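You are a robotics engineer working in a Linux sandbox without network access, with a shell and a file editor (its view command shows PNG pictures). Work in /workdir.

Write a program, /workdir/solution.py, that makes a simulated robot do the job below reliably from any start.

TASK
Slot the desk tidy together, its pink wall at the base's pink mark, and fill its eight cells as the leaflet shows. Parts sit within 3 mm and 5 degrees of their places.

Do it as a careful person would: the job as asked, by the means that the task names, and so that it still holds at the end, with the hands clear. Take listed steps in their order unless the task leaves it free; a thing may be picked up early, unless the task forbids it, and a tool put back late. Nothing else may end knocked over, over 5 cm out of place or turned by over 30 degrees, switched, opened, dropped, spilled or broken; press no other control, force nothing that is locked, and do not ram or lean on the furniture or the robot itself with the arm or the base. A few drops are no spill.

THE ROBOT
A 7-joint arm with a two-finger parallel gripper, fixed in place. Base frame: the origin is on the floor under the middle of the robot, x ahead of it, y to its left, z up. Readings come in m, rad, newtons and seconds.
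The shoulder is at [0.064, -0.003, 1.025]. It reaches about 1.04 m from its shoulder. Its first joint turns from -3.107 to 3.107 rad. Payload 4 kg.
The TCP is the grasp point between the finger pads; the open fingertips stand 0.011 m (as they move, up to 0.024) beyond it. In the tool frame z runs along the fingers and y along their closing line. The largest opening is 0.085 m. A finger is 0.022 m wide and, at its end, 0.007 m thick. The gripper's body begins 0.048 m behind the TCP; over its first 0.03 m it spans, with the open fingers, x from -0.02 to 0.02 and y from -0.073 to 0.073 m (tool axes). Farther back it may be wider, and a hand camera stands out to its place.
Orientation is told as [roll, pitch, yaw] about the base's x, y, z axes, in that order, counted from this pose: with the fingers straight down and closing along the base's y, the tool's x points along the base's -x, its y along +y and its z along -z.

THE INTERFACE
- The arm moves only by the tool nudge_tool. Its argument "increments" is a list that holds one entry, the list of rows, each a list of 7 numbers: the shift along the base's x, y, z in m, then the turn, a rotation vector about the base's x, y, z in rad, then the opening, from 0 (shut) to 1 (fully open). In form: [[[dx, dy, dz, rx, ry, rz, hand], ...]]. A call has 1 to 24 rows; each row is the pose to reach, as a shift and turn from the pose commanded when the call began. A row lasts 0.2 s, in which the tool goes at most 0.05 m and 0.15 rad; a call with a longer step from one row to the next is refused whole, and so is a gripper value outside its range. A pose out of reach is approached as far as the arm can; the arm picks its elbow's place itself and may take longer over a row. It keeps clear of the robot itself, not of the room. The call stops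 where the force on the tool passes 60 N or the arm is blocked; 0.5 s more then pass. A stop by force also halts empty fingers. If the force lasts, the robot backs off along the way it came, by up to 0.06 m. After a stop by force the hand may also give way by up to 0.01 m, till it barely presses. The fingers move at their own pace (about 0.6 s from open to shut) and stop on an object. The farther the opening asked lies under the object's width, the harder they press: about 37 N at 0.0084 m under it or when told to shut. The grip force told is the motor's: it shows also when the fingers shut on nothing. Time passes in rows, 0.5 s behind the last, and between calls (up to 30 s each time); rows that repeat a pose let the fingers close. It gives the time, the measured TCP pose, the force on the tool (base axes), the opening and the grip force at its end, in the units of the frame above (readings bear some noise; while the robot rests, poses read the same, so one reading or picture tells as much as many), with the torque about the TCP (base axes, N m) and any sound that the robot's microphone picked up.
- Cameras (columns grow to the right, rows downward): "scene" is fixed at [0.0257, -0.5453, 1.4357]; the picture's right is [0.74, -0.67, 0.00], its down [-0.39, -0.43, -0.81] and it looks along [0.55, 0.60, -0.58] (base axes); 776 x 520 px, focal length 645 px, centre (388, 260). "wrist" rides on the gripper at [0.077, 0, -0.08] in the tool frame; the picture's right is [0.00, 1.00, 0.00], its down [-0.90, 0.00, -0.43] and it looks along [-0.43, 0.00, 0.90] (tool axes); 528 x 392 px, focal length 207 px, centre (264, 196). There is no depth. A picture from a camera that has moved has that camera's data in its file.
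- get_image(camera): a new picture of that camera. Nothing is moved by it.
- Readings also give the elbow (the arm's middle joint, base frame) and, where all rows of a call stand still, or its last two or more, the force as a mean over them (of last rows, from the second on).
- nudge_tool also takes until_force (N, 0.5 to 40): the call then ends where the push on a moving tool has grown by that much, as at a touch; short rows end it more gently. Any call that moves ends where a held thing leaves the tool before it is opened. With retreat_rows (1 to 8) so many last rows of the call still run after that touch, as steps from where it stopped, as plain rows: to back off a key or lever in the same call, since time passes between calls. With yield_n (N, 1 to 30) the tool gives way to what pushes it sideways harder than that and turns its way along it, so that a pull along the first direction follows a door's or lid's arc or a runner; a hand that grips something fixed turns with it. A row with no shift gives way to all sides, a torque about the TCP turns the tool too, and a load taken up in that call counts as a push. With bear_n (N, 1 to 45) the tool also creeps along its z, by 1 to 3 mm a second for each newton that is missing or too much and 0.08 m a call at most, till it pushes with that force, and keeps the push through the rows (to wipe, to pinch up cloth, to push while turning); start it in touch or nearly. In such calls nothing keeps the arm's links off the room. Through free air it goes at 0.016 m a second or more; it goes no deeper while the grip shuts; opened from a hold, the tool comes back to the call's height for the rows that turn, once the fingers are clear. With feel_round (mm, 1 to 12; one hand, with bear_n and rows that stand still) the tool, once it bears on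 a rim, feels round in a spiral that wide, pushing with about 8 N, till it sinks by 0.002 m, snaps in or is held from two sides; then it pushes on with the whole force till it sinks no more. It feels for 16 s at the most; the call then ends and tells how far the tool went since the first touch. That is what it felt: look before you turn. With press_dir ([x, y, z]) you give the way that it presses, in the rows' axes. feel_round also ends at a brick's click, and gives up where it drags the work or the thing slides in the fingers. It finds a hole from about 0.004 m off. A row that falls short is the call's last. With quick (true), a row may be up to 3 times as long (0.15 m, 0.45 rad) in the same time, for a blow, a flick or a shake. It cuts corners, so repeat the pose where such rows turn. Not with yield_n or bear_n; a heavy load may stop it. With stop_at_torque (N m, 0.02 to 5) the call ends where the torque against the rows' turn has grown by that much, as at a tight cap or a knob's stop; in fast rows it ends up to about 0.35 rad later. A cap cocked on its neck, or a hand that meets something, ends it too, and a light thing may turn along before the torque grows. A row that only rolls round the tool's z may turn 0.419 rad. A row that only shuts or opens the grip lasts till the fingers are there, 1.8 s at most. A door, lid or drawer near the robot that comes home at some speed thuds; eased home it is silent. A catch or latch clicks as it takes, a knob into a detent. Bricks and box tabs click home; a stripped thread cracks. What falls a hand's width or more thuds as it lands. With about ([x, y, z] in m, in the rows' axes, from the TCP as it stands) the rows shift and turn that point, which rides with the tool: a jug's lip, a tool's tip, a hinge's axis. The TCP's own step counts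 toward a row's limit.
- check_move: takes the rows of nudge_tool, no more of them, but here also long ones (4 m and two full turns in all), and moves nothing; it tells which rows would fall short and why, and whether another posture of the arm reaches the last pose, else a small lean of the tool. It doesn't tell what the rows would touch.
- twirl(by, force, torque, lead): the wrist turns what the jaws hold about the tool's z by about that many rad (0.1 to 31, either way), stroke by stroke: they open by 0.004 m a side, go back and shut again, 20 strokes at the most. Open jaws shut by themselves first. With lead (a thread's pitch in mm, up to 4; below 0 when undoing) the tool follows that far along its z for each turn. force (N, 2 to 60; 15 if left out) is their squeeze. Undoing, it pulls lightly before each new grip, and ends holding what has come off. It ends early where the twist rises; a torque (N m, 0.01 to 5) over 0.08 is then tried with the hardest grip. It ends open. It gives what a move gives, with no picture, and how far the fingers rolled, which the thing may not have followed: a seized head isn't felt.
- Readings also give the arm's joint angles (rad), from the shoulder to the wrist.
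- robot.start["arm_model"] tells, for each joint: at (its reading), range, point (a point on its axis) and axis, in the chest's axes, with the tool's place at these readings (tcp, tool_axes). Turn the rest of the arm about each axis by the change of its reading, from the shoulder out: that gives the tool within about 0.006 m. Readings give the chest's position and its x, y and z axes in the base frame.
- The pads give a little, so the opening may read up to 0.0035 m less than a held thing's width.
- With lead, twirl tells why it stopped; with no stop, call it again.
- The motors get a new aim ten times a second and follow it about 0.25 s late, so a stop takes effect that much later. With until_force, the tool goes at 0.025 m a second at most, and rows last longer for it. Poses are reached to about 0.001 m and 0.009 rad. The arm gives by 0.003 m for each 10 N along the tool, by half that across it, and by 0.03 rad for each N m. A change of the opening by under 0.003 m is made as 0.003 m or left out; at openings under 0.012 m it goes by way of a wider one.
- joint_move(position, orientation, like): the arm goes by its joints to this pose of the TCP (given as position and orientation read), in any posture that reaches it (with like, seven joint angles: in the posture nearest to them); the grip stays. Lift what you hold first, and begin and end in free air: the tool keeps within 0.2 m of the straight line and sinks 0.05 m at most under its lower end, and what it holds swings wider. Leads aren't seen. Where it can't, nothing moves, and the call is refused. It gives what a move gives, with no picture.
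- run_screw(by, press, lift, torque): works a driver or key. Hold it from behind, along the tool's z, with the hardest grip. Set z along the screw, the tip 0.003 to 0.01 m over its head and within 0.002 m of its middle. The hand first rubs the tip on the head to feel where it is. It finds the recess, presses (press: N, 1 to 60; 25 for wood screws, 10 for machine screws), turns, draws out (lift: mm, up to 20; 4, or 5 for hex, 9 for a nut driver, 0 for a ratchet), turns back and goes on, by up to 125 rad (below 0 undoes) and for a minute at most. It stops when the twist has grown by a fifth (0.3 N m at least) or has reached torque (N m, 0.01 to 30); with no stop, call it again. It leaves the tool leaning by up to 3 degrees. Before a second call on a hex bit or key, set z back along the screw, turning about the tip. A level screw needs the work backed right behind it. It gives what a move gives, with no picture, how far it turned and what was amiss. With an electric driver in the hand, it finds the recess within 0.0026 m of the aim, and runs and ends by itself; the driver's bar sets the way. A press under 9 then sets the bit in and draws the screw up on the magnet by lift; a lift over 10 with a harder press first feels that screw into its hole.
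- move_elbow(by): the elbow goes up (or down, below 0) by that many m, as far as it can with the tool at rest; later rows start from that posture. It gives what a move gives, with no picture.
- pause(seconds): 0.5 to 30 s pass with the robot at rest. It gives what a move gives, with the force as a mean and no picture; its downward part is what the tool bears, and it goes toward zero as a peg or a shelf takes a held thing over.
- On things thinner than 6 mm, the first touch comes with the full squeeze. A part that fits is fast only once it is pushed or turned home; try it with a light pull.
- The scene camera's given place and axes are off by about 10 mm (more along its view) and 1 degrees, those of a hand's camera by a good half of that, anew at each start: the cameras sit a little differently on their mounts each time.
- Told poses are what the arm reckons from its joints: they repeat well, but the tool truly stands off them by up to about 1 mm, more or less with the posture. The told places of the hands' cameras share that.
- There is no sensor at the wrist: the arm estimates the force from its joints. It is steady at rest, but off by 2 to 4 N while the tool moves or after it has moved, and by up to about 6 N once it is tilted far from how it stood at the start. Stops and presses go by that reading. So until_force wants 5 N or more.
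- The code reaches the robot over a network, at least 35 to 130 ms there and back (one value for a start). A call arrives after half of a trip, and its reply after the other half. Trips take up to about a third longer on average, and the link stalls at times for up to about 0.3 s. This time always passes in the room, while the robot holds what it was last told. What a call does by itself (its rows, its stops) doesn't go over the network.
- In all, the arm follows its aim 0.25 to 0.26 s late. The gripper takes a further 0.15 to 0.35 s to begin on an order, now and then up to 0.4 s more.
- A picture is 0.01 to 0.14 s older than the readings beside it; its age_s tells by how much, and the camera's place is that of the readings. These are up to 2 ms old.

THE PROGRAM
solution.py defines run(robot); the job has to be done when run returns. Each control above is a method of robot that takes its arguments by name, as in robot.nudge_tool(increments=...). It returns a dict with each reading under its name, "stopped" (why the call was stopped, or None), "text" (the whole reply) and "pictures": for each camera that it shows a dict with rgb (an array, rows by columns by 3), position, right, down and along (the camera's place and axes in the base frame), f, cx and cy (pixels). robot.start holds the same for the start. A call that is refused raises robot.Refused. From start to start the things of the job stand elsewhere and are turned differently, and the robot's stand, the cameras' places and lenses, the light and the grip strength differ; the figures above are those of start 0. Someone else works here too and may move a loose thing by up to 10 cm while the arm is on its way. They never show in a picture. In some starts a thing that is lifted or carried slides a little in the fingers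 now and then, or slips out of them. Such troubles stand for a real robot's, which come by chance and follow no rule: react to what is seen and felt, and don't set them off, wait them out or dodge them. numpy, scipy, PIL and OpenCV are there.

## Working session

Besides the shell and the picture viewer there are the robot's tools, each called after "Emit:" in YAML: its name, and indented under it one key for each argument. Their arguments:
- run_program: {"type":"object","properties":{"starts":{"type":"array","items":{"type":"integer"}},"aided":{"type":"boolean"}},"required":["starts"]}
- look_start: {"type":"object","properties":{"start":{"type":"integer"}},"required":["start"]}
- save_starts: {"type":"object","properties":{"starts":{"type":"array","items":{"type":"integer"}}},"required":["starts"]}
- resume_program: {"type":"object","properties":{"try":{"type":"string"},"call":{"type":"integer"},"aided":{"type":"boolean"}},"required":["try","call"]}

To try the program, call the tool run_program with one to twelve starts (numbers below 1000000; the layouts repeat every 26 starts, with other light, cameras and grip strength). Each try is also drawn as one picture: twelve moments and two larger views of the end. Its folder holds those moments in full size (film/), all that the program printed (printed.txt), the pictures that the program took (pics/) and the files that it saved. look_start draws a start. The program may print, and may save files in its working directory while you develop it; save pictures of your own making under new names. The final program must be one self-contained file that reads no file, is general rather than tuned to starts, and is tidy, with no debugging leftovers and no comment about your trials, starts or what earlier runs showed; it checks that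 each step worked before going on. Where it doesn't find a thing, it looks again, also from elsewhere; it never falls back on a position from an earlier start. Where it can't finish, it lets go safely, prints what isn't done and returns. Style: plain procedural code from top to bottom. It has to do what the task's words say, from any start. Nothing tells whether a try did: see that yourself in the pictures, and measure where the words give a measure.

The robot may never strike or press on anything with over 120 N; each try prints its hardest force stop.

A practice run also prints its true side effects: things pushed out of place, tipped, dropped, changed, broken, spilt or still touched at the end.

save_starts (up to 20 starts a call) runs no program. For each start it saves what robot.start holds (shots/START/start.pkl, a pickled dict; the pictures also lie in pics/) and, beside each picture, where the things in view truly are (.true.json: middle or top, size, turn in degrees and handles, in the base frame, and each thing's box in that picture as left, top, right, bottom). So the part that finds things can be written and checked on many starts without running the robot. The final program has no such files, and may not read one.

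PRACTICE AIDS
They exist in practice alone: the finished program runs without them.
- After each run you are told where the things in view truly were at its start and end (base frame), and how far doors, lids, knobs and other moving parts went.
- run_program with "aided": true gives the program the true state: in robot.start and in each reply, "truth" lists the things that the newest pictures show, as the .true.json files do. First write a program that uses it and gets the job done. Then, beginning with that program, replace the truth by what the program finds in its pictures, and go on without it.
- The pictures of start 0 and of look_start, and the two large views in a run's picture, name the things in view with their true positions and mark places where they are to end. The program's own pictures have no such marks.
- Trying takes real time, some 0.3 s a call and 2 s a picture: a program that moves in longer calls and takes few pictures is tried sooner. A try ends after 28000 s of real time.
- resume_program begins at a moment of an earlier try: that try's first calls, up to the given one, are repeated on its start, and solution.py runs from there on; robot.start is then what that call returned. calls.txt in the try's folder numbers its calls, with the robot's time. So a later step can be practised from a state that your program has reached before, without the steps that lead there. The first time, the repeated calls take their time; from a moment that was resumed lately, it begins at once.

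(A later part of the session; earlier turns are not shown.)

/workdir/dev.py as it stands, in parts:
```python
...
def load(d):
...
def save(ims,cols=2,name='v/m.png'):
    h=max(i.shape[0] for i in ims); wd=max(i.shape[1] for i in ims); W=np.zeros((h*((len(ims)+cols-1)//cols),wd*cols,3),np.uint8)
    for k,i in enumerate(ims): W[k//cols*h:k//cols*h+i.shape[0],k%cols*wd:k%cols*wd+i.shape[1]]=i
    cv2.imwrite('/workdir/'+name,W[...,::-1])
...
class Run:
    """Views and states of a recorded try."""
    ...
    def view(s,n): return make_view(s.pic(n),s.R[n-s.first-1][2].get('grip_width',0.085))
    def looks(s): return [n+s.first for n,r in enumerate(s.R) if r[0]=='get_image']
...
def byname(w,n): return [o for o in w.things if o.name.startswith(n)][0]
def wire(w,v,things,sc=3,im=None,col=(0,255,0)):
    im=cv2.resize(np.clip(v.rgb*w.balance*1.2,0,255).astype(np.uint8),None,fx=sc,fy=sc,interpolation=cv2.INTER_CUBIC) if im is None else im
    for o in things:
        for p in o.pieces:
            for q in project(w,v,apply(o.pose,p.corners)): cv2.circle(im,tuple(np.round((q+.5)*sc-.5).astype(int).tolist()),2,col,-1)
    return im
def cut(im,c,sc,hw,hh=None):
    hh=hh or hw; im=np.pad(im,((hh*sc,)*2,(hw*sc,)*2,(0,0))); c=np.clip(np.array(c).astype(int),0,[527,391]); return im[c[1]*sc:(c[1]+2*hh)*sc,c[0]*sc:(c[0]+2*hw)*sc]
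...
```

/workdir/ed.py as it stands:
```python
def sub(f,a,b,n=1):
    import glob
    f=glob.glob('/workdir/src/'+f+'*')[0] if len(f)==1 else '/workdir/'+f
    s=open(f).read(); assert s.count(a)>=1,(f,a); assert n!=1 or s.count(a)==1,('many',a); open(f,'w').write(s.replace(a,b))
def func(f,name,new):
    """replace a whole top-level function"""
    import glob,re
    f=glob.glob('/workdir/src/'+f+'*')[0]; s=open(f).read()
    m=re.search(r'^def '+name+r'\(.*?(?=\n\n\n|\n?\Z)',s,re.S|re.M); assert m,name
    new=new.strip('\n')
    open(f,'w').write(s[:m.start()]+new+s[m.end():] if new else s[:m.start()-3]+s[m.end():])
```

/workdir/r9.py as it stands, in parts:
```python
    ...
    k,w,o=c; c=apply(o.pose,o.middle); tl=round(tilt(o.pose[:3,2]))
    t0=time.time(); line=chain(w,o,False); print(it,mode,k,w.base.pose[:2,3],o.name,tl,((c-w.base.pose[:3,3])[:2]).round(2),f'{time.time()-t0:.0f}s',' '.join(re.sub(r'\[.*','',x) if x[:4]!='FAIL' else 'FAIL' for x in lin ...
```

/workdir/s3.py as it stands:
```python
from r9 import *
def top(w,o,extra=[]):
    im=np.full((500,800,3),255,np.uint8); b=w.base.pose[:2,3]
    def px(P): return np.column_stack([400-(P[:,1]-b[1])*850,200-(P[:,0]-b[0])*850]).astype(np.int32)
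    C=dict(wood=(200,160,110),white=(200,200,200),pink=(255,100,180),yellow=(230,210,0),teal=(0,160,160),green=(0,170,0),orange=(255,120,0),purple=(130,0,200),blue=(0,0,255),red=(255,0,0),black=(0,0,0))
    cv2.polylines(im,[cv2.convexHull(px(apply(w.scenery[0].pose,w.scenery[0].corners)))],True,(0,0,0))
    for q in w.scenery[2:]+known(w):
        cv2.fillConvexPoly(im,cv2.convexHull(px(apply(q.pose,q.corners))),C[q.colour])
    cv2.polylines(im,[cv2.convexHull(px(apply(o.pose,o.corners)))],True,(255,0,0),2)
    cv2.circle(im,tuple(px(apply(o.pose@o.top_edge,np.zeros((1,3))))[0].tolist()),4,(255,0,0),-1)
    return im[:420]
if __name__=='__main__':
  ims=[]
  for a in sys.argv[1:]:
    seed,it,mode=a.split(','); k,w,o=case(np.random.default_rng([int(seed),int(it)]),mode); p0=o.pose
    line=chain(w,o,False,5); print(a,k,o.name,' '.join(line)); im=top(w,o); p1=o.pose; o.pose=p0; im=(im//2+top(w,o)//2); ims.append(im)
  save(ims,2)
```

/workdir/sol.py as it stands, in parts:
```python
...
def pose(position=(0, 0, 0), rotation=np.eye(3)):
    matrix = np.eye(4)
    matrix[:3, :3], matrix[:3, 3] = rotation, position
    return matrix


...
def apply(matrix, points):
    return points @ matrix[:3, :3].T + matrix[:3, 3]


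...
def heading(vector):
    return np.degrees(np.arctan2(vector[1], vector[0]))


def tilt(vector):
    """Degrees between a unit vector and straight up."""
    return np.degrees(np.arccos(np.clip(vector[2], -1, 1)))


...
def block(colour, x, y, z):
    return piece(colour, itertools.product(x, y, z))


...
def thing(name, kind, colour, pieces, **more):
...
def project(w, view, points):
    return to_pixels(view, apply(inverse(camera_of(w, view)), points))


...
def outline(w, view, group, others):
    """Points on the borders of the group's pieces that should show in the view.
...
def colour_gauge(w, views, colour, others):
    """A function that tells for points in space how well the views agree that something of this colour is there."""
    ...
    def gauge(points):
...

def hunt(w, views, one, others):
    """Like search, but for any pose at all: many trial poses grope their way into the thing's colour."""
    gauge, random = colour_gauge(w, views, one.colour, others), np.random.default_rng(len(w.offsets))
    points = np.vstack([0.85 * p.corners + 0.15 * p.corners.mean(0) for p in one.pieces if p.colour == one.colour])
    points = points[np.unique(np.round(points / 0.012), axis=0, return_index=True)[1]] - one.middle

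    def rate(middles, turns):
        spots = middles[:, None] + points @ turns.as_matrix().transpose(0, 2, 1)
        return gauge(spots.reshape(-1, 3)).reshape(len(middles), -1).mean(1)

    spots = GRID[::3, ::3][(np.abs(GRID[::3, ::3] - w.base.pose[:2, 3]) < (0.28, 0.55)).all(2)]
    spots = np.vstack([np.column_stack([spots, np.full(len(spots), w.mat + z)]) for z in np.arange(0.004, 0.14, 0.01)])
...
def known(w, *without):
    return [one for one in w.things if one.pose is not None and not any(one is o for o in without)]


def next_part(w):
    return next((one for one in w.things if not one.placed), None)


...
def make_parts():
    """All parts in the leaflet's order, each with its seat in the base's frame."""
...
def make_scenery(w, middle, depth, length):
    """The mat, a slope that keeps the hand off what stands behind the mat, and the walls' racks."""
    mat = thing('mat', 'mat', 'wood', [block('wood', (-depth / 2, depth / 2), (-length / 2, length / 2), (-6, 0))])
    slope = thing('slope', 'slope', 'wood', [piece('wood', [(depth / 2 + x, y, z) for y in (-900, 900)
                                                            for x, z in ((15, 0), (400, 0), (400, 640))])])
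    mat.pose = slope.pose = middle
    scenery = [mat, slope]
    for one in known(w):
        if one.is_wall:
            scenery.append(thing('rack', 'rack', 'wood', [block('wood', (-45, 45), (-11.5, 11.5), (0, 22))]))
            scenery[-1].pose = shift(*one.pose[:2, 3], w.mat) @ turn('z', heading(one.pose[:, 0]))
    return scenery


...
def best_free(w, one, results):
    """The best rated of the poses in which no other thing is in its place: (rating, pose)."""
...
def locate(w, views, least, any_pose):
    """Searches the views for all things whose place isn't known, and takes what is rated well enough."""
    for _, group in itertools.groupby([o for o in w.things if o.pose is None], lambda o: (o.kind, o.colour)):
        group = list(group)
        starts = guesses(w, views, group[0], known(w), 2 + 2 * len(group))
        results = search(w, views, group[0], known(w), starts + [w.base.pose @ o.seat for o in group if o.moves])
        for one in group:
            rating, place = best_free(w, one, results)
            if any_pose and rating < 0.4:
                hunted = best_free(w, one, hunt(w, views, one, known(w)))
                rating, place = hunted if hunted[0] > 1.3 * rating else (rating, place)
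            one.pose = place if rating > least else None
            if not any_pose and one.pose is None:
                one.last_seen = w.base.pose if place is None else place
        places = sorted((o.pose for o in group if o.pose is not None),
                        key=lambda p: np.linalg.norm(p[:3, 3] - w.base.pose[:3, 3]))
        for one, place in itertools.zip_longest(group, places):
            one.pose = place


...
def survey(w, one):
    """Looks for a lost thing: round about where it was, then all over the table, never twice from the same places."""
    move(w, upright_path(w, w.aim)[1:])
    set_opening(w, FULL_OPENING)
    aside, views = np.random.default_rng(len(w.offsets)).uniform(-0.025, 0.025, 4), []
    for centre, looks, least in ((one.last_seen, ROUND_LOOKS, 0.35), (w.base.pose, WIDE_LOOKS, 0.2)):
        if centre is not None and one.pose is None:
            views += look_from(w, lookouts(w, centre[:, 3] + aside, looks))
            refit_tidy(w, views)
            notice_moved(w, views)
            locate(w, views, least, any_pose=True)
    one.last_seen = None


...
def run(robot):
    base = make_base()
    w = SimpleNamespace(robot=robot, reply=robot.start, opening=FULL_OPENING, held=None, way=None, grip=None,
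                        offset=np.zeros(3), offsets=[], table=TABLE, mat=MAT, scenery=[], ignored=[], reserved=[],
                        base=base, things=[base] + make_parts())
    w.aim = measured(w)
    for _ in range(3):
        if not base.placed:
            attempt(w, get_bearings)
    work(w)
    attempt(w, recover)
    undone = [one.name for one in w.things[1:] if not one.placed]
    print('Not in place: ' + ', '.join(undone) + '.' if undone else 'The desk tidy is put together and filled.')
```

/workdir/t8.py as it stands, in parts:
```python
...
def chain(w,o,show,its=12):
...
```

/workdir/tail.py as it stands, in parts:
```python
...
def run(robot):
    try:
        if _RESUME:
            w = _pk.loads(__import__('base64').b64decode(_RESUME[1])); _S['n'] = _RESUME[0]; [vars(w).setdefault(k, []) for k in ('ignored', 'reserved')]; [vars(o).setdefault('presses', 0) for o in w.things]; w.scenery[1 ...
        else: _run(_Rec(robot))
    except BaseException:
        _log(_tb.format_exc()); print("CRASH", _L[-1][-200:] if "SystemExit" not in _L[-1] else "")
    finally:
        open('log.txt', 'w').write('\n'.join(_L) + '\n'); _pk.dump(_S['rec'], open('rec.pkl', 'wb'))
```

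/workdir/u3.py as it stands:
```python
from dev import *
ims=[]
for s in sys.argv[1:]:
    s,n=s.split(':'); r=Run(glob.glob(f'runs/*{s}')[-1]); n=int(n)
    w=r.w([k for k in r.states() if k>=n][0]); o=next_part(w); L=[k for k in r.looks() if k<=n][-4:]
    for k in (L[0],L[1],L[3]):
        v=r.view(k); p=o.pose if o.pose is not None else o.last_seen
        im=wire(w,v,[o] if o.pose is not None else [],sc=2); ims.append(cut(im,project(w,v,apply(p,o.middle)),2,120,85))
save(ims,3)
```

```bash
cd /workdir && python u3.py 033_start300:161 033_start300:224 033_start308:92 033_start310:192 033_start311:115; for s in 310 311; do echo "#### $s"; grep -v "tidy 0\|misfit\|refind\|RECOVER\|SURVEY\|search\|ADVANCE" runs/033_start$s/log.txt | awk '/slipped/&&!f{f=1} f' | cut -c1-170 | head -52; done
```

```text
#### 310
 179    SETBACK the cross wall 4 slipped out of the fingers
 192    hunt cross wall 4 [0.41, 0.41, 0.41, 0.34]
 192   located cross wall 4 [ 710.4 -136.2  779.1] 
 192  pick cross wall 4 at [ 706.9 -153.6  807.5] grip [  0.   -0.  -10.4] lean 180 spin 9 open 0.027 ('move', [524.0, 508.0, 801.0], 142) handtilt 15
 195   loose cross wall 4 0.39 [ 3.3  0.2  0.5  0.8 -3.3  1.1] 
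 197   loose cross wall 4 0.34 [ 2.   0.5 -0.8  1.1 -2.6  0.7] 
 198  drive True touch 9 miss [ 0.2  0.1 -0.5] [ 0.2 -0.   0.1] F [ 0.3 -0.1  0.5] w 0.0277
 201  grip False 0.0 19.7
 203  SETBACK the fingers did not get hold of the cross wall 4
 216    hunt cross wall 4 [0.38, 0.37, 0.36, 0.36]
 216   located cross wall 4 [ 711.5 -135.4  778.3] 
 216  pick cross wall 4 at [ 708.3 -151.8  807.4] grip [  0.   -0.  -10.4] lean 180 spin 9 open 0.027 ('move', [524.0, 508.0, 801.0], 142) handtilt 13
 219   loose cross wall 4 0.35 [  4.5   0.1   0.4  -6.2  -2.  173.4] 
 219   SETBACK the cross wall 4 is not where it was
 232    hunt cross wall 4 [0.4, 0.4, 0.39, 0.3]
 232   located cross wall 4 [ 710.9 -137.3  780.5] 
 232  pick cross wall 4 at [ 707.8 -156.8  807.6] grip [  0.   -0.  -10.4] lean 180 spin 7 open 0.028 ('move', [524.0, 508.0, 801.0], 142) handtilt 11
 235   loose cross wall 4 0.25 [  7.9 -18.2  13.9 -30.8  -8.4  -4.7] 
 235   SETBACK the cross wall 4 is not where it was
 248    hunt cross wall 4 [0.77, 0.32, 0.31, 0.31]
 248   located cross wall 4 [ 712.1 -142.6  765.9] 
 248  SETBACK there is no room to take the cross wall 4
 261    hunt cross wall 4 [0.38, 0.38, 0.34, 0.33]
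 261   located cross wall 4 [ 709.  -138.9  779.9] 
 261  pick cross wall 4 at [ 706.  -161.   804.9] grip [  0.   -0.  -10.4] lean 180 spin 6 open 0.028 ('move', [524.0, 508.0, 801.0], 142) handtilt 13
 264   loose cross wall 4 0.34 [  6.8  -2.2   1.1  -9.5   3.2 170.1] 
 264   SETBACK the cross wall 4 is not where it was
 277    hunt cross wall 4 [0.37, 0.37, 0.34, 0.2]
 277   located cross wall 4 [ 710.7 -135.5  778.5] 
 277  pick cross wall 4 at [ 707.2 -151.5  807.6] grip [  0.   -0.  -10.4] lean 180 spin 9 open 0.027 ('move', [524.0, 508.0, 801.0], 142) handtilt 14
 280   loose cross wall 4 0.32 [  7.6 -13.7   3.8 -25.4 -12.1  -3.4] 
 280   SETBACK the cross wall 4 is not where it was
 293    hunt cross wall 4 [0.43, 0.34, 0.21, 0.19]
 293   located cross wall 4 [ 709.1 -136.7  754. ] 
 293  SETBACK there is no room to take the cross wall 4
 306    hunt cross wall 4 [0.39, 0.38, 0.38, 0.17]
 306   located cross wall 4 [ 710.6 -135.6  778.8] 
 306  pick cross wall 4 at [ 707.2 -152.4  807.6] grip [  0.   -0.  -10.4] lean 180 spin 9 open 0.027 ('move', [524.0, 508.0, 801.0], 142) handtilt 14
 309   loose cross wall 4 0.39 [ 3.1  0.7  0.3  1.2 -3.3  1.3] 
 311   loose cross wall 4 0.33 [ 2.   0.4 -0.5  0.9 -2.2  0.4] 
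 312  drive True touch 9 miss [-0.3  0.5  0.1] [-0.2  0.4  0.2] F [-1.4  1.1  0.6] w 0.0266
 315  grip False 0.0 20.4
 317  SETBACK the fingers did not get hold of the cross wall 4
 330    hunt cross wall 4 [0.4, 0.4, 0.39, 0.39]
 330   located cross wall 4 [ 710.7 -135.9  779.3] 
 330  pick cross wall 4 at [ 707.6 -153.   807.9] grip [  0.   -0.  -10.4] lean 180 spin 9 open 0.027 ('move', [524.0, 508.0, 801.0], 142) handtilt 15
 333   loose cross wall 4 0.36 [ 2.9 -0.1  0.5  0.2 -3.   1. ] 
 335   loose cross wall 4 0.34 [ 2.1  0.3 -0.2  0.7 -2.5  0.6] 
 336  drive True touch 9 miss [ 0.3 -0.1  0.1] [-0.2 -0.1 -0. ] F [-2.6  0.5 -1. ] w 0.0277
 339  grip False 0.0 18.0
 341  SETBACK the fingers did not get hold of the cross wall 4
 354    hunt cross wall 4 [0.81, 0.41, 0.41, 0.4]
#### 311
 102    SETBACK the cross wall 1 slipped out of the fingers
 115    hunt cross wall 1 [0.83, 0.22, 0.19, 0.19]
 115   located cross wall 1 [ 616.7 -149.2  783. ] 
 115  pick cross wall 3 at [ 610.8 -224.8  746.3] grip [ 5.5  0.  60. ] lean 0 spin 0 open 0.026 ('move', [430.0, 246.0, 746.0], 0) handtilt 0
 118   loose cross wall 3 0.74 [-0.3  0.3 -0.1  0.1  0.1 -0. ] 
 120   loose cross wall 3 0.78 [ 0.2 -0.1  0.  -0.1  0.  -0. ] 
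 121  drive True touch 9 miss [ 0.1 -0.3  0.2] [-0.2 -0.1  0.2] F [0.4 0.8 0.5] w 0.0265
 122  grip True 0.0059 20.3
 123   STOP stopped in row 5: the held thing left the tool; the commanded pose is now the measured one
 123   SETBACK the cross wall 3 slipped out of the fingers
 136    hunt cross wall 3 [0.8, 0.8, 0.22, 0.22]
 136   located cross wall 3 [ 613.3 -248.6  783. ] 
 136  pick cross wall 2 at [ 611.3 -174.5  746.3] grip [40.2  0.  72.8] lean 14 spin 4 open 0.028 ('move', [430.0, -286.0, 746.0], 0) handtilt 38
 139   loose cross wall 2 0.33 [-1.5  1.   0.1  1.3 -0.4 -0.2] 
 141   loose cross wall 2 0.54 [-0.2 -0.2 -1.1  2.1  0.6  0.5] 
 142  drive True touch 9 miss [-0.  -0.1  0.3] [-0.2 -0.1  0. ] F [ 2.  -1.6  1.3] w 0.0281
 145  grip False 0.014 20.2
 146  drive True touch 20 miss [0.8 0.2 0.4] [ 0.1  0.1 -0.1] F [-0.1  0.  -1.3] w 0.0059
 147  grip True 0.0059 20.7
 148   STOP stopped in row 4: the held thing left the tool; the commanded pose is now the measured one
 148   SETBACK the cross wall 2 slipped out of the fingers
 161    hunt cross wall 2 [0.22, 0.19, 0.18, 0.15]
 161   located cross wall 2 None 
 173    hunt cross wall 2 [0.24, 0.22, 0.18, 0.18]
 173   located cross wall 2 [ 626.9 -166.3  784.2] 
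 173  pick cross wall 1 at [ 615.8 -122.1  763.4] grip [-2.5  0.  62.1] lean 14 spin -9 open 0.029 ('move', [682.0, 22.0, 746.0], 0) handtilt 10
 176   loose cross wall 1 0.48 [ 8.1  6.2  6.5 24.3 -3.3  1.7] 
 176   SETBACK the cross wall 1 is not where it was
 189    hunt cross wall 1 [0.19, 0.19, 0.17, 0.13]
 189   located cross wall 1 None 
 201    hunt cross wall 1 [0.22, 0.22, 0.2, 0.19]
 201   located cross wall 1 None 
 215    hunt cross wall 1 [0.35, 0.32, 0.27, 0.24]
 215   located cross wall 1 [ 673.1 -178.7  779.3] 
 215  pick cross wall 1 at [ 680.  -179.8  746.5] grip [27.  0. 58.] lean 0 spin 87 open 0.026 seat handtilt 12
 218   loose cross wall 1 0.25 [ -1.2  -1.1  -0.2   0.5   0.5 179.8] 
 218   SETBACK the cross wall 1 is not where it was
 231    hunt cross wall 1 [0.22, 0.19, 0.17, 0.13]
 231   located cross wall 1 None 
 243    hunt cross wall 1 [0.3, 0.3, 0.26, 0.19]
 243   located cross wall 1 [ 641.9 -178.1  787. ] 
 243  pick cross wall 1 at [ 608.7 -179.7  791.6] grip [-35.8  17.8  21.7] lean 87 spin 88 open 0.06 ('move', [555.0, 339.0, 771.0], 90) handtilt 47
 246   loose cross wall 1 0.23 [-46.  -19.7   8.9  -7.9   4.   21.4] 
 246   SETBACK the cross wall 1 is not where it was
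 259    hunt cross wall 1 [0.23, 0.2, 0.18, 0.15]
 259   located cross wall 1 None 
 271    hunt cross wall 1 [0.27, 0.26, 0.17, 0.16]
 271   located cross wall 1 [ 613.9 -213.3  779.5] 
 271  pick cross wall 1 at [ 614.9 -211.   746.1] grip [ 5.5  0.  60. ] lean 17 spin -21 open 0.026 seat handtilt 18
 274   loose cross wall 1 0.14 [  9.2 -15.    1.   -4.2  -0.1  -5.1] 
 274   SETBACK the cross wall 1 is not where it was
 287    hunt cross wall 1 [0.19, 0.16, 0.16, 0.15]
```

View /workdir/v/m.png

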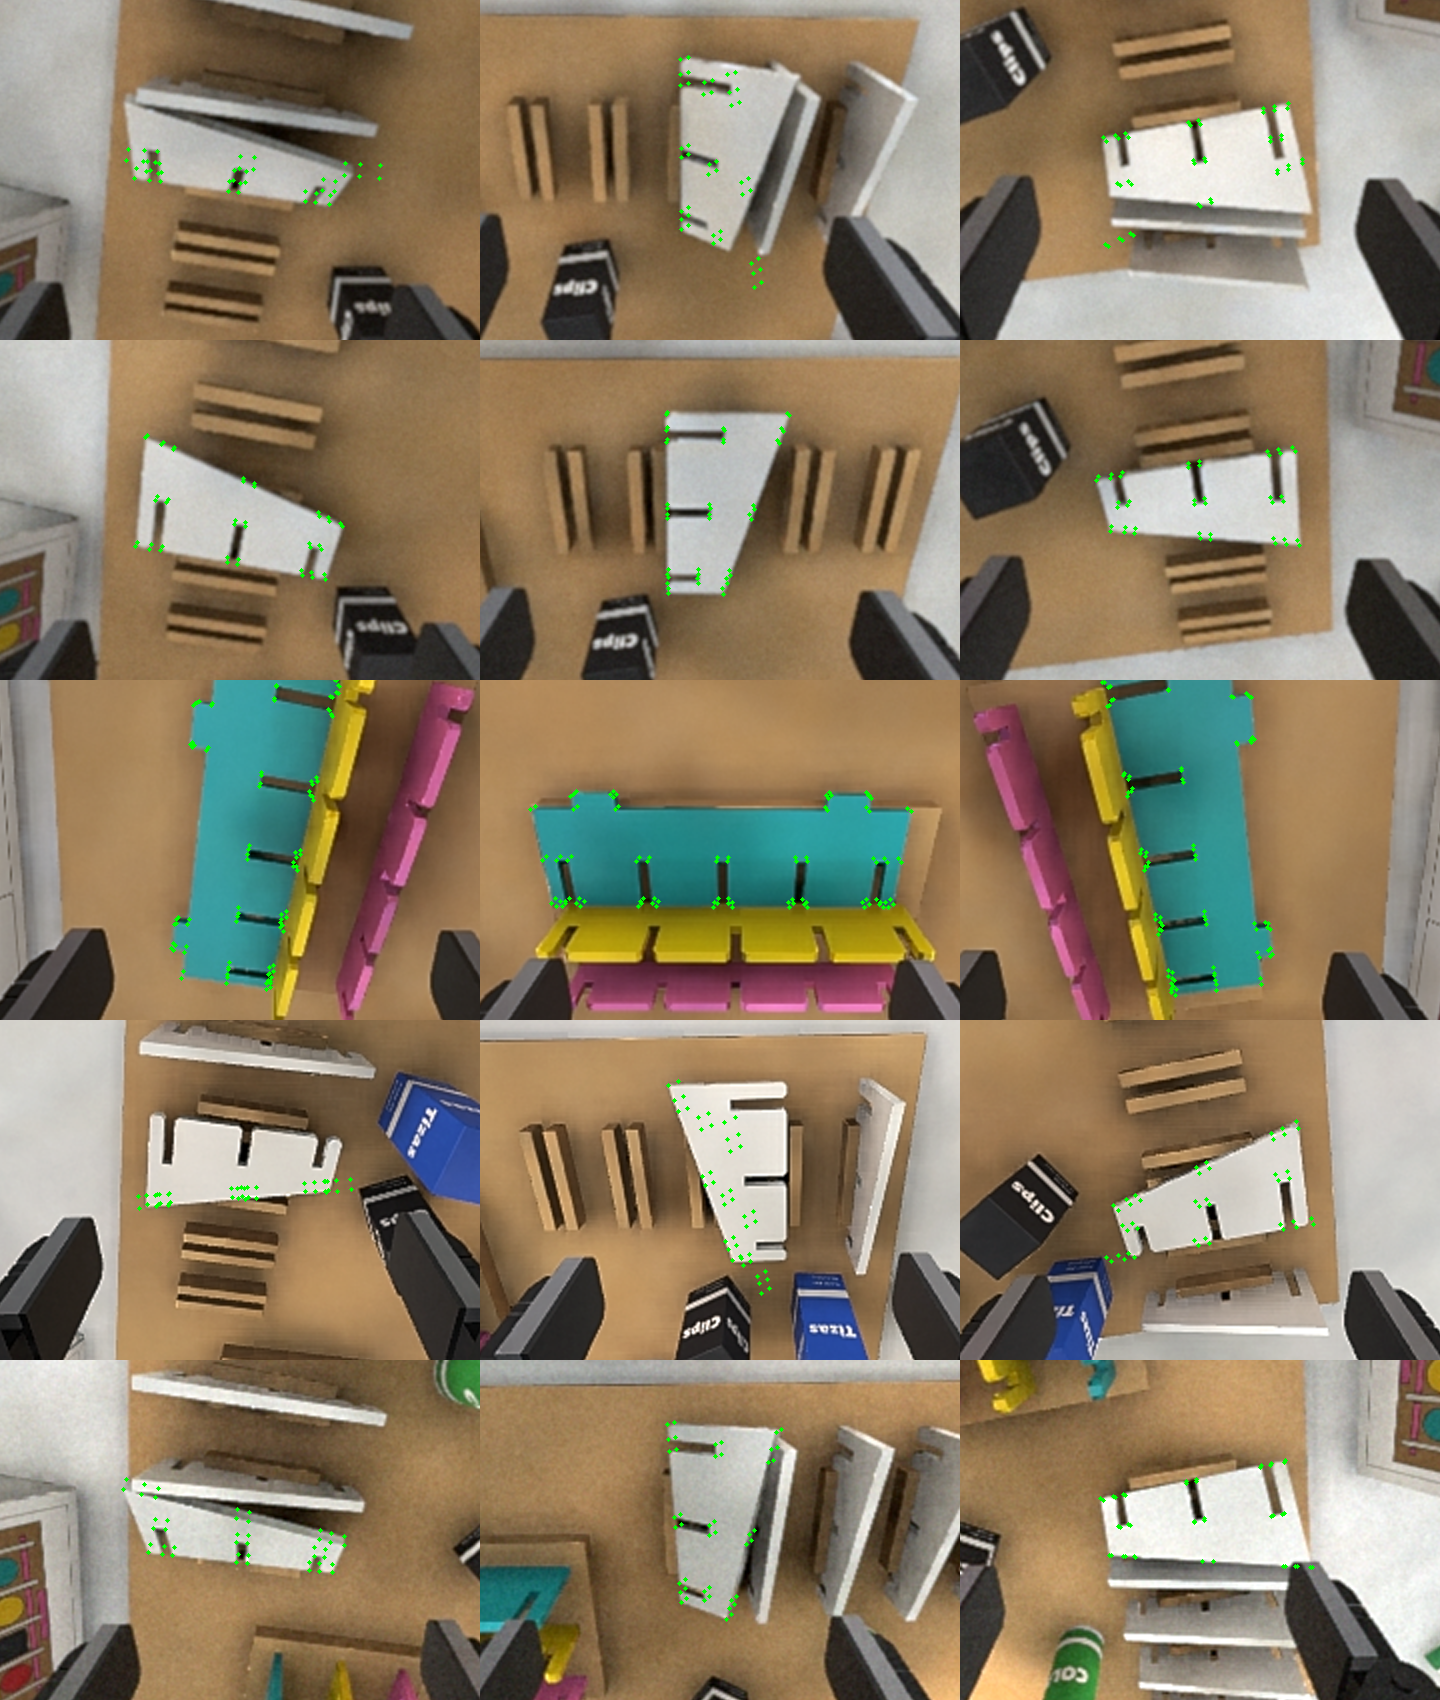

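```bash
cd /workdir && cat > u4.py <<'E'
"""collect survey cases for walls: world before + the round views"""
from dev import *
import re
cases=[]
for d in sorted(glob.glob('runs/02[3-9]_*')+glob.glob('runs/03*')):
    if not os.path.exists(d+'/log.txt'): continue
    L=open(d+'/log.txt').read().split('\n'); first=int(L[0].split()[0]) if L[0].split()[0]!='0' and 'ADVANCE' in L[0] or 'DRAG' in L[0] else 0
    S=[(int(l.split()[0]),l.split('SURVEY ')[1]) for l in L if 'SURVEY' in l and 'wall' in l]
    if not S: continue
    r=Run(d,first); seen=[]
    for n,name in S:
        w=r.w(n); o=byname(w,name)
        loc=[l for l in L if 'located '+name in l and int(l.split()[0])>n]
        if not loc or o.last_seen is None: continue
        m=int(loc[0].split()[0]); looks=[k for k in r.looks() if n<k<=m]
        pos=re.findall(r'\[(.*?)\]',loc[0]); pos=np.array(pos[0].split(),float) if pos else np.zeros(3)
        if sum(np.abs(pos-p).max()<3 for p in seen)>=(2 if o.kind=='cross' else 1): continue
        seen.append(pos); w.ignored=[]; w.reserved=[]
        for q in w.things: vars(q).setdefault('presses',0)
        w.scenery[1]=make_scenery(w,w.scenery[0].pose,*(2000*w.scenery[0].corners.max(0)[:2]))[1]
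        cases.append(dict(d=d[5:],n=n,name=name,w=w,views=[r.view(k) for k in looks])); print(len(cases)-1,d[5:],n,name,len(looks),pos,[q.name for q in w.things if q.pose is None and q is not o])
pickle.dump(cases,open('cases.pkl','wb'))
E
python u4.py; ls -la cases.pkl
```

```text
0 023_start33 197 cross wall 5 4 [656.7 -86.4 793.8] []
1 024_start40 38 pink wall 4 [565.1 176.3 771.2] []
2 024_start40 107 teal wall 4 [688.5 269.9 782.1] []
3 024_start40 153 cross wall 1 4 [586.6  -8.3 849.3] []
4 024_start40 199 cross wall 2 4 [ 647.5 -119.1  795.6] []
5 024_start40 291 cross wall 5 4 [ 646.9 -268.4  796. ] []
6 024_start41 38 pink wall 4 [610.5 444.9 770.7] []
7 024_start41 84 yellow wall 4 [613.8 276.7 777.1] []
8 024_start41 153 teal wall 4 [697.1 238.  749.4] []
9 024_start42 31 cross wall 1 4 [659.8 -74.6 780. ] []
10 024_start42 47 cross wall 1 4 [659.8 -74.6 779.9] []
11 024_start42 212 cross wall 2 4 [ 659.7 -124.8  780.3] []
12 024_start42 258 cross wall 3 4 [ 659.1 -174.1  780.1] []
13 024_start42 327 cross wall 5 4 [608.2 -49.8 780.5] []
14 025_start43 36 pink wall 4 [625.7 445.9 767.4] []
15 026_start213 80 teal wall 4 [659.8 295.4 783.5] []
16 026_start213 101 teal wall 4 [635.6 295.9 771.7] []
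17 026_start216 202 cross wall 4 4 [ 515.1 -170.8  783.9] []
18 026_start216 228 cross wall 4 4 [ 563.2 -173.5  785.3] []
19 026_start216 255 cross wall 4 4 [ 521.9 -210.6  782.1] []
20 026_start216 274 cross wall 4 4 [ 515.5 -161.7  787.7] []
21 026_start216 312 cross wall 4 4 [ 512.2 -175.7  786.5] []
22 026_start216 339 cross wall 4 4 [0. 0. 0.] []
23 026_start216 403 cross wall 4 4 [ 514.2 -177.7  810.9] []
24 026_start216 419 cross wall 4 4 [0. 0. 0.] []
25 027_start213 123 teal wall 4 [559.4 328.1 771.8] []
26 029_start43 58 pink wall 4 [471.5 191.1 749.6] []
27 029_start43 102 pink wall 4 [611.5 478.8 771.4] []
28 031_start41 166 teal wall 4 [697.1 238.  749.4] []
29 032_start41 170 teal wall 4 [697.1 238.1 749.5] []
30 032_start41 206 teal wall 4 [610.3 413.9 771.6] []
31 033_start300 151 cross wall 3 4 [ 665.  -242.8  789.7] []
32 033_start300 167 cross wall 3 4 [ 665.4 -249.4  783.2] []
33 033_start300 214 cross wall 3 4 [ 664.7 -217.5  766.6] []
34 033_start300 227 cross wall 3 4 [ 664.6 -217.5  766.1] []
35 033_start307 82 teal wall 4 [760.  344.2 782.7] []
36 033_start308 82 teal wall 4 [574.   67.7 764.3] []
37 033_start309 31 pink wall 4 [659.9 395.1 771. ] []
38 033_start310 182 cross wall 4 4 [ 710.4 -136.2  779.1] []
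39 033_start310 206 cross wall 4 4 [ 711.5 -135.4  778.3] []
40 033_start310 238 cross wall 4 4 [ 712.1 -142.6  765.9] []
41 033_start310 251 cross wall 4 4 [ 709.  -138.9  779.9] []
42 033_start310 283 cross wall 4 4 [ 709.1 -136.7  754. ] []
43 033_start310 344 cross wall 4 4 [ 712.  -142.9  765.6] []
44 033_start310 357 cross wall 4 4 [ 708.7 -133.7  751.5] []
45 033_start311 105 cross wall 1 4 [ 616.7 -149.2  783. ] []
46 033_start311 126 cross wall 3 4 [ 613.3 -248.6  783. ] []
47 033_start311 151 cross wall 2 4 [0. 0. 0.] []
48 033_start311 179 cross wall 1 4 [0. 0. 0.] []
49 033_start311 341 cross wall 2 4 [ 615.7 -206.1  778.5] []
-rw-r--r-- 1 agent agent 138089512 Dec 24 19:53 cases.pkl
```

```bash
cd /workdir && cat > u5.py <<'E'
from dev import *
C=pickle.load(open('cases.pkl','rb'))
ids=[int(a) for a in sys.argv[1:]] or [0,3,4,5,13,17,18,31,32,33,38,39,40,41,42,44,45,46,47,48]
good=0;tot=0;T=0
for i in ids:
    c=C[i]; w=c['w']; o=byname(w,c['name']); out=[]
    for seed in range(3):
        w.offsets=[0]*(seed+1); t0=time.time(); r,p=best_free(w,o,hunt(w,c['views'],o,known(w))); T+=time.time()-t0
        out.append(f"{r:.2f}"+('' if p is None else f"({apply(p,o.middle)[2]*1000:.0f},{tilt(p[:3,2]):.0f})")); good+=r>0.55; tot+=1
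    print(i,c['d'],c['name'],*out,flush=True)
    for v in c['views']: v.maps.clear()
print(good,tot,T/tot)
E
timeout 570 python u5.py
```

```text
0 023_start33 cross wall 5 0.71(794,13) 0.71(794,13) 0.71(794,13)
3 024_start40 cross wall 1 0.78(849,13) 0.79(849,13) 0.79(849,13)
4 024_start40 cross wall 2 0.86(796,0) 0.86(796,0) 0.86(796,0)
5 024_start40 cross wall 5 0.74(796,0) 0.74(796,0) 0.74(796,0)
13 024_start42 cross wall 5 0.71(780,0) 0.71(780,0) 0.71(780,0)
17 026_start216 cross wall 4 0.31(788,34) 0.60(784,5) 0.48(785,5)
18 026_start216 cross wall 4 0.72(800,24) 0.73(800,24) 0.72(800,24)
31 033_start300 cross wall 3 0.41(786,45) 0.76(783,53) 0.76(783,54)
32 033_start300 cross wall 3 0.73(783,54) 0.73(783,54) 0.73(783,54)
33 033_start300 cross wall 3 0.74(767,90) 0.74(767,90) 0.74(767,90)
38 033_start310 cross wall 4 0.34(794,30) 0.81(765,90) 0.45(754,35)
39 033_start310 cross wall 4 0.37(779,150) 0.77(766,90) 0.36(779,150)
40 033_start310 cross wall 4 0.45(754,35) 0.45(754,34) 0.32(776,158)
41 033_start310 cross wall 4 0.79(765,90) 0.79(765,90) 0.79(765,90)
42 033_start310 cross wall 4 0.80(766,90) 0.34(793,21) 0.34(777,157)
44 033_start310 cross wall 4 0.78(765,92) 0.40(780,146) 0.40(780,146)
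45 033_start311 cross wall 1 0.83(783,54) 0.83(783,54) 0.83(783,54)
46 033_start311 cross wall 3 0.80(783,52) 0.80(783,52) 0.80(783,52)
47 033_start311 cross wall 2 0.22(788,139) 0.20(788,142) 0.21(815,88)
48 033_start311 cross wall 1 0.25(821,90) 0.18(804,148) 0.22(822,90)
40 60 4.289182996749878
```

```bash
cd /workdir && cat > u6.py <<'E'
from dev import *
C=pickle.load(open('cases.pkl','rb'))
ims=[]
for i,ks,dim in ((33,(0,1,2),(40,11.5,16)),(27,(0,1,2),(45,11.5,22))):
    c=C[i]; w=c['w']
    R=w.scenery[5:] if i==33 else w.scenery[2:5]
    T=[]
    for r in R:
        t=thing('r','r','wood',[block('wood',(-dim[0],dim[0]),(s*3.5,s*dim[1]),(0,dim[2])) for s in (1,-1)]); t.pose=r.pose; T.append(t)
    for k in ks:
        v=c['views'][k]; ims.append(cut(wire(w,v,T,sc=5),project(w,v,R[0].pose[:3,3]+(0,-0.02*(i==33),0)),5,52,45))
save(ims,3)
E
python u6.py
```

```text
(no output)
```

View /workdir/v/m.png

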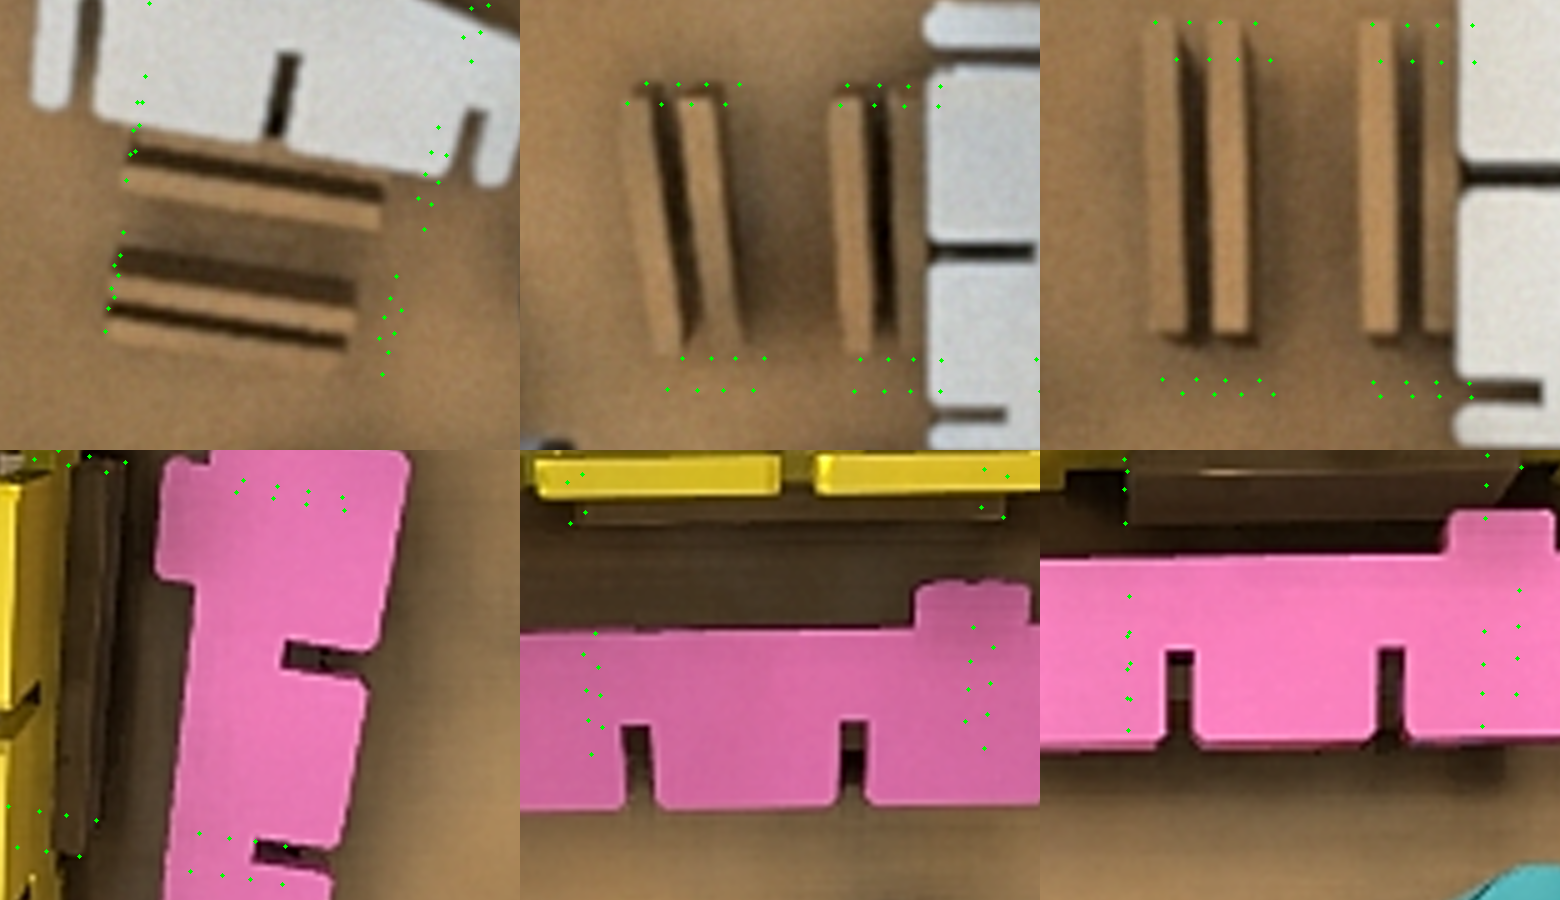

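```bash
cd /workdir && python - <<'E'
from ed import *
sub('e',"""            scenery.append(thing('rack', 'rack', 'wood', [block('wood', (-45, 45), (-11.5, 11.5), (0, 22))]))
""","""            ends, height = ((-45, 45), 22) if one.kind == 'long' else ((-31, 41), 16)
            scenery.append(thing('rack', 'rack', 'wood', [block('wood', ends, (-11.5, 11.5), (0, height))]))
""")
sub('b',"""    def rate(middles, turns):
        spots = middles[:, None] + points @ turns.as_matrix().transpose(0, 2, 1)
        return gauge(spots.reshape(-1, 3)).reshape(len(middles), -1).mean(1)
""","""    weights = np.full(len(points), 1 / len(points))
    if one.is_wall:
        rim = rim_of(one, 0.005) - one.middle
        points, weights = np.vstack([points, rim]), np.r_[weights, np.full(len(rim), -RIM / len(rim))]

    def rate(middles, turns):
        spots = middles[:, None] + points @ turns.as_matrix().transpose(0, 2, 1)
        return gauge(spots.reshape(-1, 3)).reshape(len(middles), -1) @ weights
""")
sub('b',"def hunt(w, views, one, others):","""RIM = 0.7


def rim_of(one, margin):
    \"\"\"Points all round a wall, in its plane and a little outside its outline.\"\"\"
    flat = one.corners[:, ::2] + margin * np.sign(one.corners - one.middle)[:, ::2]
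    ring = flat[ConvexHull(flat).vertices]
    ring = np.vstack([np.linspace(a, b, int(np.linalg.norm(b - a) / 0.02 + 0.7), endpoint=False)
                      for a, b in zip(ring, np.roll(ring, 1, axis=0))])
    return np.insert(ring, 1, 0, axis=1)


def hunt(w, views, one, others):""")
E
cat > u4b.py <<'E'
from dev import *
C=pickle.load(open('cases.pkl','rb'))
for c in C:
    w=c['w']
    for r in w.scenery[5:]:
        if abs(np.cos(np.radians(heading(r.pose[:,0]))))>0.7: vars(r).update(vars(thing('rack','rack','wood',[block('wood',(-31,41),(-11.5,11.5),(0,16))]),) | dict(pose=r.pose))
pickle.dump(C,open('cases.pkl','wb'))
E
python u4b.py; timeout 560 python u5.py
```

```text
0 023_start33 cross wall 5 0.71(794,13) 0.71(794,13) 0.71(794,13)
3 024_start40 cross wall 1 0.78(849,13) 0.77(849,13) 0.77(849,13)
4 024_start40 cross wall 2 0.86(796,0) 0.86(796,0) 0.86(796,0)
5 024_start40 cross wall 5 0.74(796,0) 0.74(796,0) 0.74(796,0)
13 024_start42 cross wall 5 0.71(780,0) 0.71(780,0) 0.71(780,0)
17 026_start216 cross wall 4 0.60(784,5) 0.60(784,5) 0.60(784,5)
18 026_start216 cross wall 4 0.69(785,6) 0.72(800,24) 0.69(785,6)
31 033_start300 cross wall 3 0.76(783,54) 0.76(783,54) 0.76(783,54)
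32 033_start300 cross wall 3 0.73(783,54) 0.74(782,54) 0.73(783,54)
33 033_start300 cross wall 3 0.74(767,90) 0.74(767,90) 0.74(767,90)
38 033_start310 cross wall 4 0.81(765,90) 0.81(765,90) 0.81(765,90)
39 033_start310 cross wall 4 0.75(766,90) 0.75(766,90) 0.75(766,90)
40 033_start310 cross wall 4 0.77(766,90) 0.77(766,90) 0.77(766,90)
41 033_start310 cross wall 4 0.79(765,90) 0.79(765,90) 0.79(765,90)
42 033_start310 cross wall 4 0.80(766,90) 0.80(766,90) 0.80(766,90)
44 033_start310 cross wall 4 0.76(765,90) 0.76(765,90) 0.76(765,90)
45 033_start311 cross wall 1 0.83(783,54) 0.83(783,54) 0.83(783,54)
46 033_start311 cross wall 3 0.80(783,52) 0.80(783,52) 0.80(783,52)
47 033_start311 cross wall 2 0.46(766,99) 0.84(779,68) 0.46(767,97)
48 033_start311 cross wall 1 0.71(778,74) 0.72(764,94) 0.54(760,104)
57 60 4.129826136430105
```

```bash
cd /workdir && python - <<'E'
from ed import *
sub('b',"""    gauge, random = colour_gauge(w, views, one.colour, others), np.random.default_rng(len(w.offsets))
""","""    gauge, random = colour_gauge(w, views, one.colour, others), w.random
""")
sub('b',"RIM = 0.7\n\n\n","")
sub('b',"-RIM / len(rim)","-0.7 / len(rim)")
sub('e',"""            if any_pose and rating < 0.4:
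                hunted = best_free(w, one, hunt(w, views, one, known(w)))
                rating, place = hunted if hunted[0] > 1.3 * rating else (rating, place)
""","""            for enough in (0.55, 0.55) if one.is_wall else (0.4,):
                if any_pose and rating < enough:
                    hunted = best_free(w, one, hunt(w, views, one, known(w)))
                    rating, place = hunted if hunted[0] > 1.3 * rating else (rating, place)
""")
sub('e',"np.random.default_rng(len(w.offsets)).uniform","w.random.uniform")
sub('f',"base=base, things=[base] + make_parts())","base=base, things=[base] + make_parts(), random=np.random.default_rng(0))")
sub('tail.py',"[vars(o).setdefault('presses', 0) for o in w.things];","[vars(o).setdefault('presses', 0) for o in w.things]; w.random = np.random.default_rng(0); [vars(r).update(vars(thing('rack','rack','wood',[block('wood',(-31,41),(-11.5,11.5),(0,16))])) | dict(pose=r.pose)) for r in w.scenery[5:]];")
sub('u5.py',"w.offsets=[0]*(seed+1)","w.random=np.random.default_rng(seed)")
E
cat > u7.py <<'E'
"""poses of the real cases -> worlds.pkl"""
from dev import *
C=pickle.load(open('cases.pkl','rb')); W={}
for i in (0,1,2,3,4,7,8,13,14,15,16,31,33,36,38,45,46,47):
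    c=C[i]; w=c['w']; o=byname(w,c['name']); w.random=np.random.default_rng(1)
    locate(w,c['views'],0.35,True); W[i]=w; print(i,c['d'],o.name,None if o.pose is None else (apply(o.pose,o.middle)*1000,tilt(o.pose[:3,2])),flush=True)
    c['views']=None
pickle.dump(W,open('worlds.pkl','wb'))
E
cat > u8.py <<'E'
from s3 import *
W=pickle.load(open('worlds.pkl','rb')); ims=[]
for i in [int(a) for a in sys.argv[1:]] or W:
    w=W[i]; o=next_part(w); o.moves=1
    if o.pose is None: continue
    ims.append(cv2.resize(top(w,o),None,fx=.5,fy=.5,interpolation=cv2.INTER_AREA)); t0=time.time(); tl=round(tilt(o.pose[:3,2]))
    print(i,o.name,tl,' '.join(x.replace('][',' @') for x in chain(w,o,True)),f'{time.time()-t0:.0f}s',flush=True)
save(ims,4)
E
python u7.py; python u8.py
```

```text
0 023_start33 cross wall 5 (array([656.68, -86.37, 793.85]), np.float64(13.352098578210523))
1 024_start40 pink wall (array([565.89, 176.89, 778.63]), np.float64(5.820313354885559))
2 024_start40 teal wall (array([688.47, 269.9 , 782.09]), np.float64(0.18307767836912428))
3 024_start40 cross wall 1 (array([586.53,  -8.28, 849.43]), np.float64(12.654675201840318))
4 024_start40 cross wall 2 (array([ 647.39, -119.1 ,  794.93]), np.float64(0.3439379463288748))
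7 024_start41 yellow wall (array([613.66, 276.2 , 785.13]), np.float64(5.807332265024989))
8 024_start41 teal wall (array([697.08, 237.97, 749.36]), np.float64(89.95291324601263))
13 024_start42 cross wall 5 (array([608.23, -49.8 , 780.51]), np.float64(0.062447435351608065))
14 025_start43 pink wall (array([625.74, 445.88, 767.43]), np.float64(142.22818620220096))
15 026_start213 teal wall (array([659.79, 295.37, 783.47]), np.float64(0.3589180350735814))
16 026_start213 teal wall (array([635.56, 295.93, 771.65]), np.float64(89.80820292016652))
31 033_start300 cross wall 3 (array([ 665.48, -249.2 ,  782.66]), np.float64(53.91835198746259))
33 033_start300 cross wall 3 (array([ 664.7 , -217.54,  766.62]), np.float64(90.0943464023359))
36 033_start308 teal wall (array([574.02,  67.73, 764.3 ]), np.float64(90.1798181555891))
38 033_start310 cross wall 4 (array([ 712.  , -142.83,  765.44]), np.float64(89.96323361446464))
45 033_start311 cross wall 1 (array([ 616.73, -149.21,  782.95]), np.float64(54.20680943638661))
46 033_start311 cross wall 3 (array([ 613.25, -248.59,  782.94]), np.float64(51.73457795116885))
47 033_start311 cross wall 2 (array([ 615.3 , -207.68,  766.35]), np.float64(98.7957519686192))
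0 cross wall 5 13 X[6,7,L0 o26 s-1/0 c11/-2.5] 0s
1 pink wall 6 pink w[0,3,L0 o26 s90/90 c15/13.0] 0s
2 teal wall 0 teal w[0,3,L0 o26 s90/90 c24/23.5] 0s
3 cross wall 1 13 X[6,7,L0 o26 s-2/0 c30/-2.5] 0s
4 cross wall 2 0 X[6,7,L0 o26 s0/0 c30/-2.5] 0s
7 yellow wall 6 yellow[0,3,L0 o26 s90/90 c27/23.5] 0s
8 teal wall 90 orange>s>[-3,9,L12 o56 s66/60 c30/30.0 @-0.04, 0.37] teal w>l>[72,36,L90 o85 s91/0 c12/19.5 @0.03, 0.28] teal w>s>[0,-10,L0 o29 s0/90 c9/30.0 @-0.13, 0.03] teal w[0,3,L0 o26 s90/90 c30/23.5] 4s
13 cross wall 5 0 X[6,7,L0 o26 s-0/0 c11/-2.5] 0s
14 pink wall 142 pink w>t>[72,59,L180 o28 s90/90 c10/18.1 @-0.12, 0.03] pink w>l>[0,20,L90 o56 s90/90 c8/12.7 @0.04, 0.32] pink w>s>[24,-10,L0 o29 s90/90 c7/30.0 @-0.13, 0.0] pink w[0,3,L0 o26 s90/90 c30/13.0] 3s
15 teal wall 0 teal w[0,3,L0 o26 s90/90 c24/23.5] 0s
16 teal wall 90 teal w>s>[72,-10,L0 o29 s90/0 c14/30.0 @-0.02, 0.4] teal w[0,3,L0 o26 s0/90 c30/23.5] 0s
31 cross wall 3 54 X>s>[40,-6,L14 o27 s2/90 c3/21.4 @0.13, -0.04] X>s>[-3,5,L14 o29 s-9/-60 c19/19.2 @-0.1, -0.26] X[6,7,L0 o26 s-60/0 c17/-2.5] 2s
33 cross wall 3 90 X>l>[0,41,L90 o71 s-7/-97 c6/4.6 @0.05, 0.29] X>s>[-3,5,L14 o29 s76/90 c7/24.8 @-0.13, 0.07] X[6,7,L0 o26 s-90/1 c30/-2.5] 1s
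36 teal wall 90 FAIL teal wall 2s
38 cross wall 4 90 X>l>[-24,44,L90 o65 s8/97 c4/4.0 @0.07, -0.29] blue b>s>[0,9,L0 o56 s-5/60 c12/28.1 @-0.12, 0.37] X>s>[-45,16,L14 o29 s-76/90 c3/30.0 @-0.15, -0.08] X[6,7,L0 o26 s-90/-0 c30/-2.5] 2s
45 cross wall 1 54 X>s>[6,7,L0 o26 s0/60 c19/30.0 @-0.1, 0.19] X>s>[40,-6,L14 o28 s4/-90 c5/30.0 @-0.1, -0.35] X>s>[-3,5,L14 o29 s-9/90 c19/21.3 @0.15, -0.04] X[6,7,L0 o26 s90/-0 c22/-2.5] 5s
46 cross wall 1 54 X>s>[40,-6,L14 o28 s4/-90 c5/30.0 @-0.1, -0.35] X>s>[-3,5,L14 o29 s-9/90 c19/21.3 @0.15, -0.04] X[6,7,L0 o26 s90/-0 c22/-2.5] 2s
47 cross wall 1 54 X>s>[-3,5,L14 o29 s-9/90 c7/21.3 @0.15, -0.04] X[6,7,L0 o26 s90/-0 c22/-2.5] 0s
```

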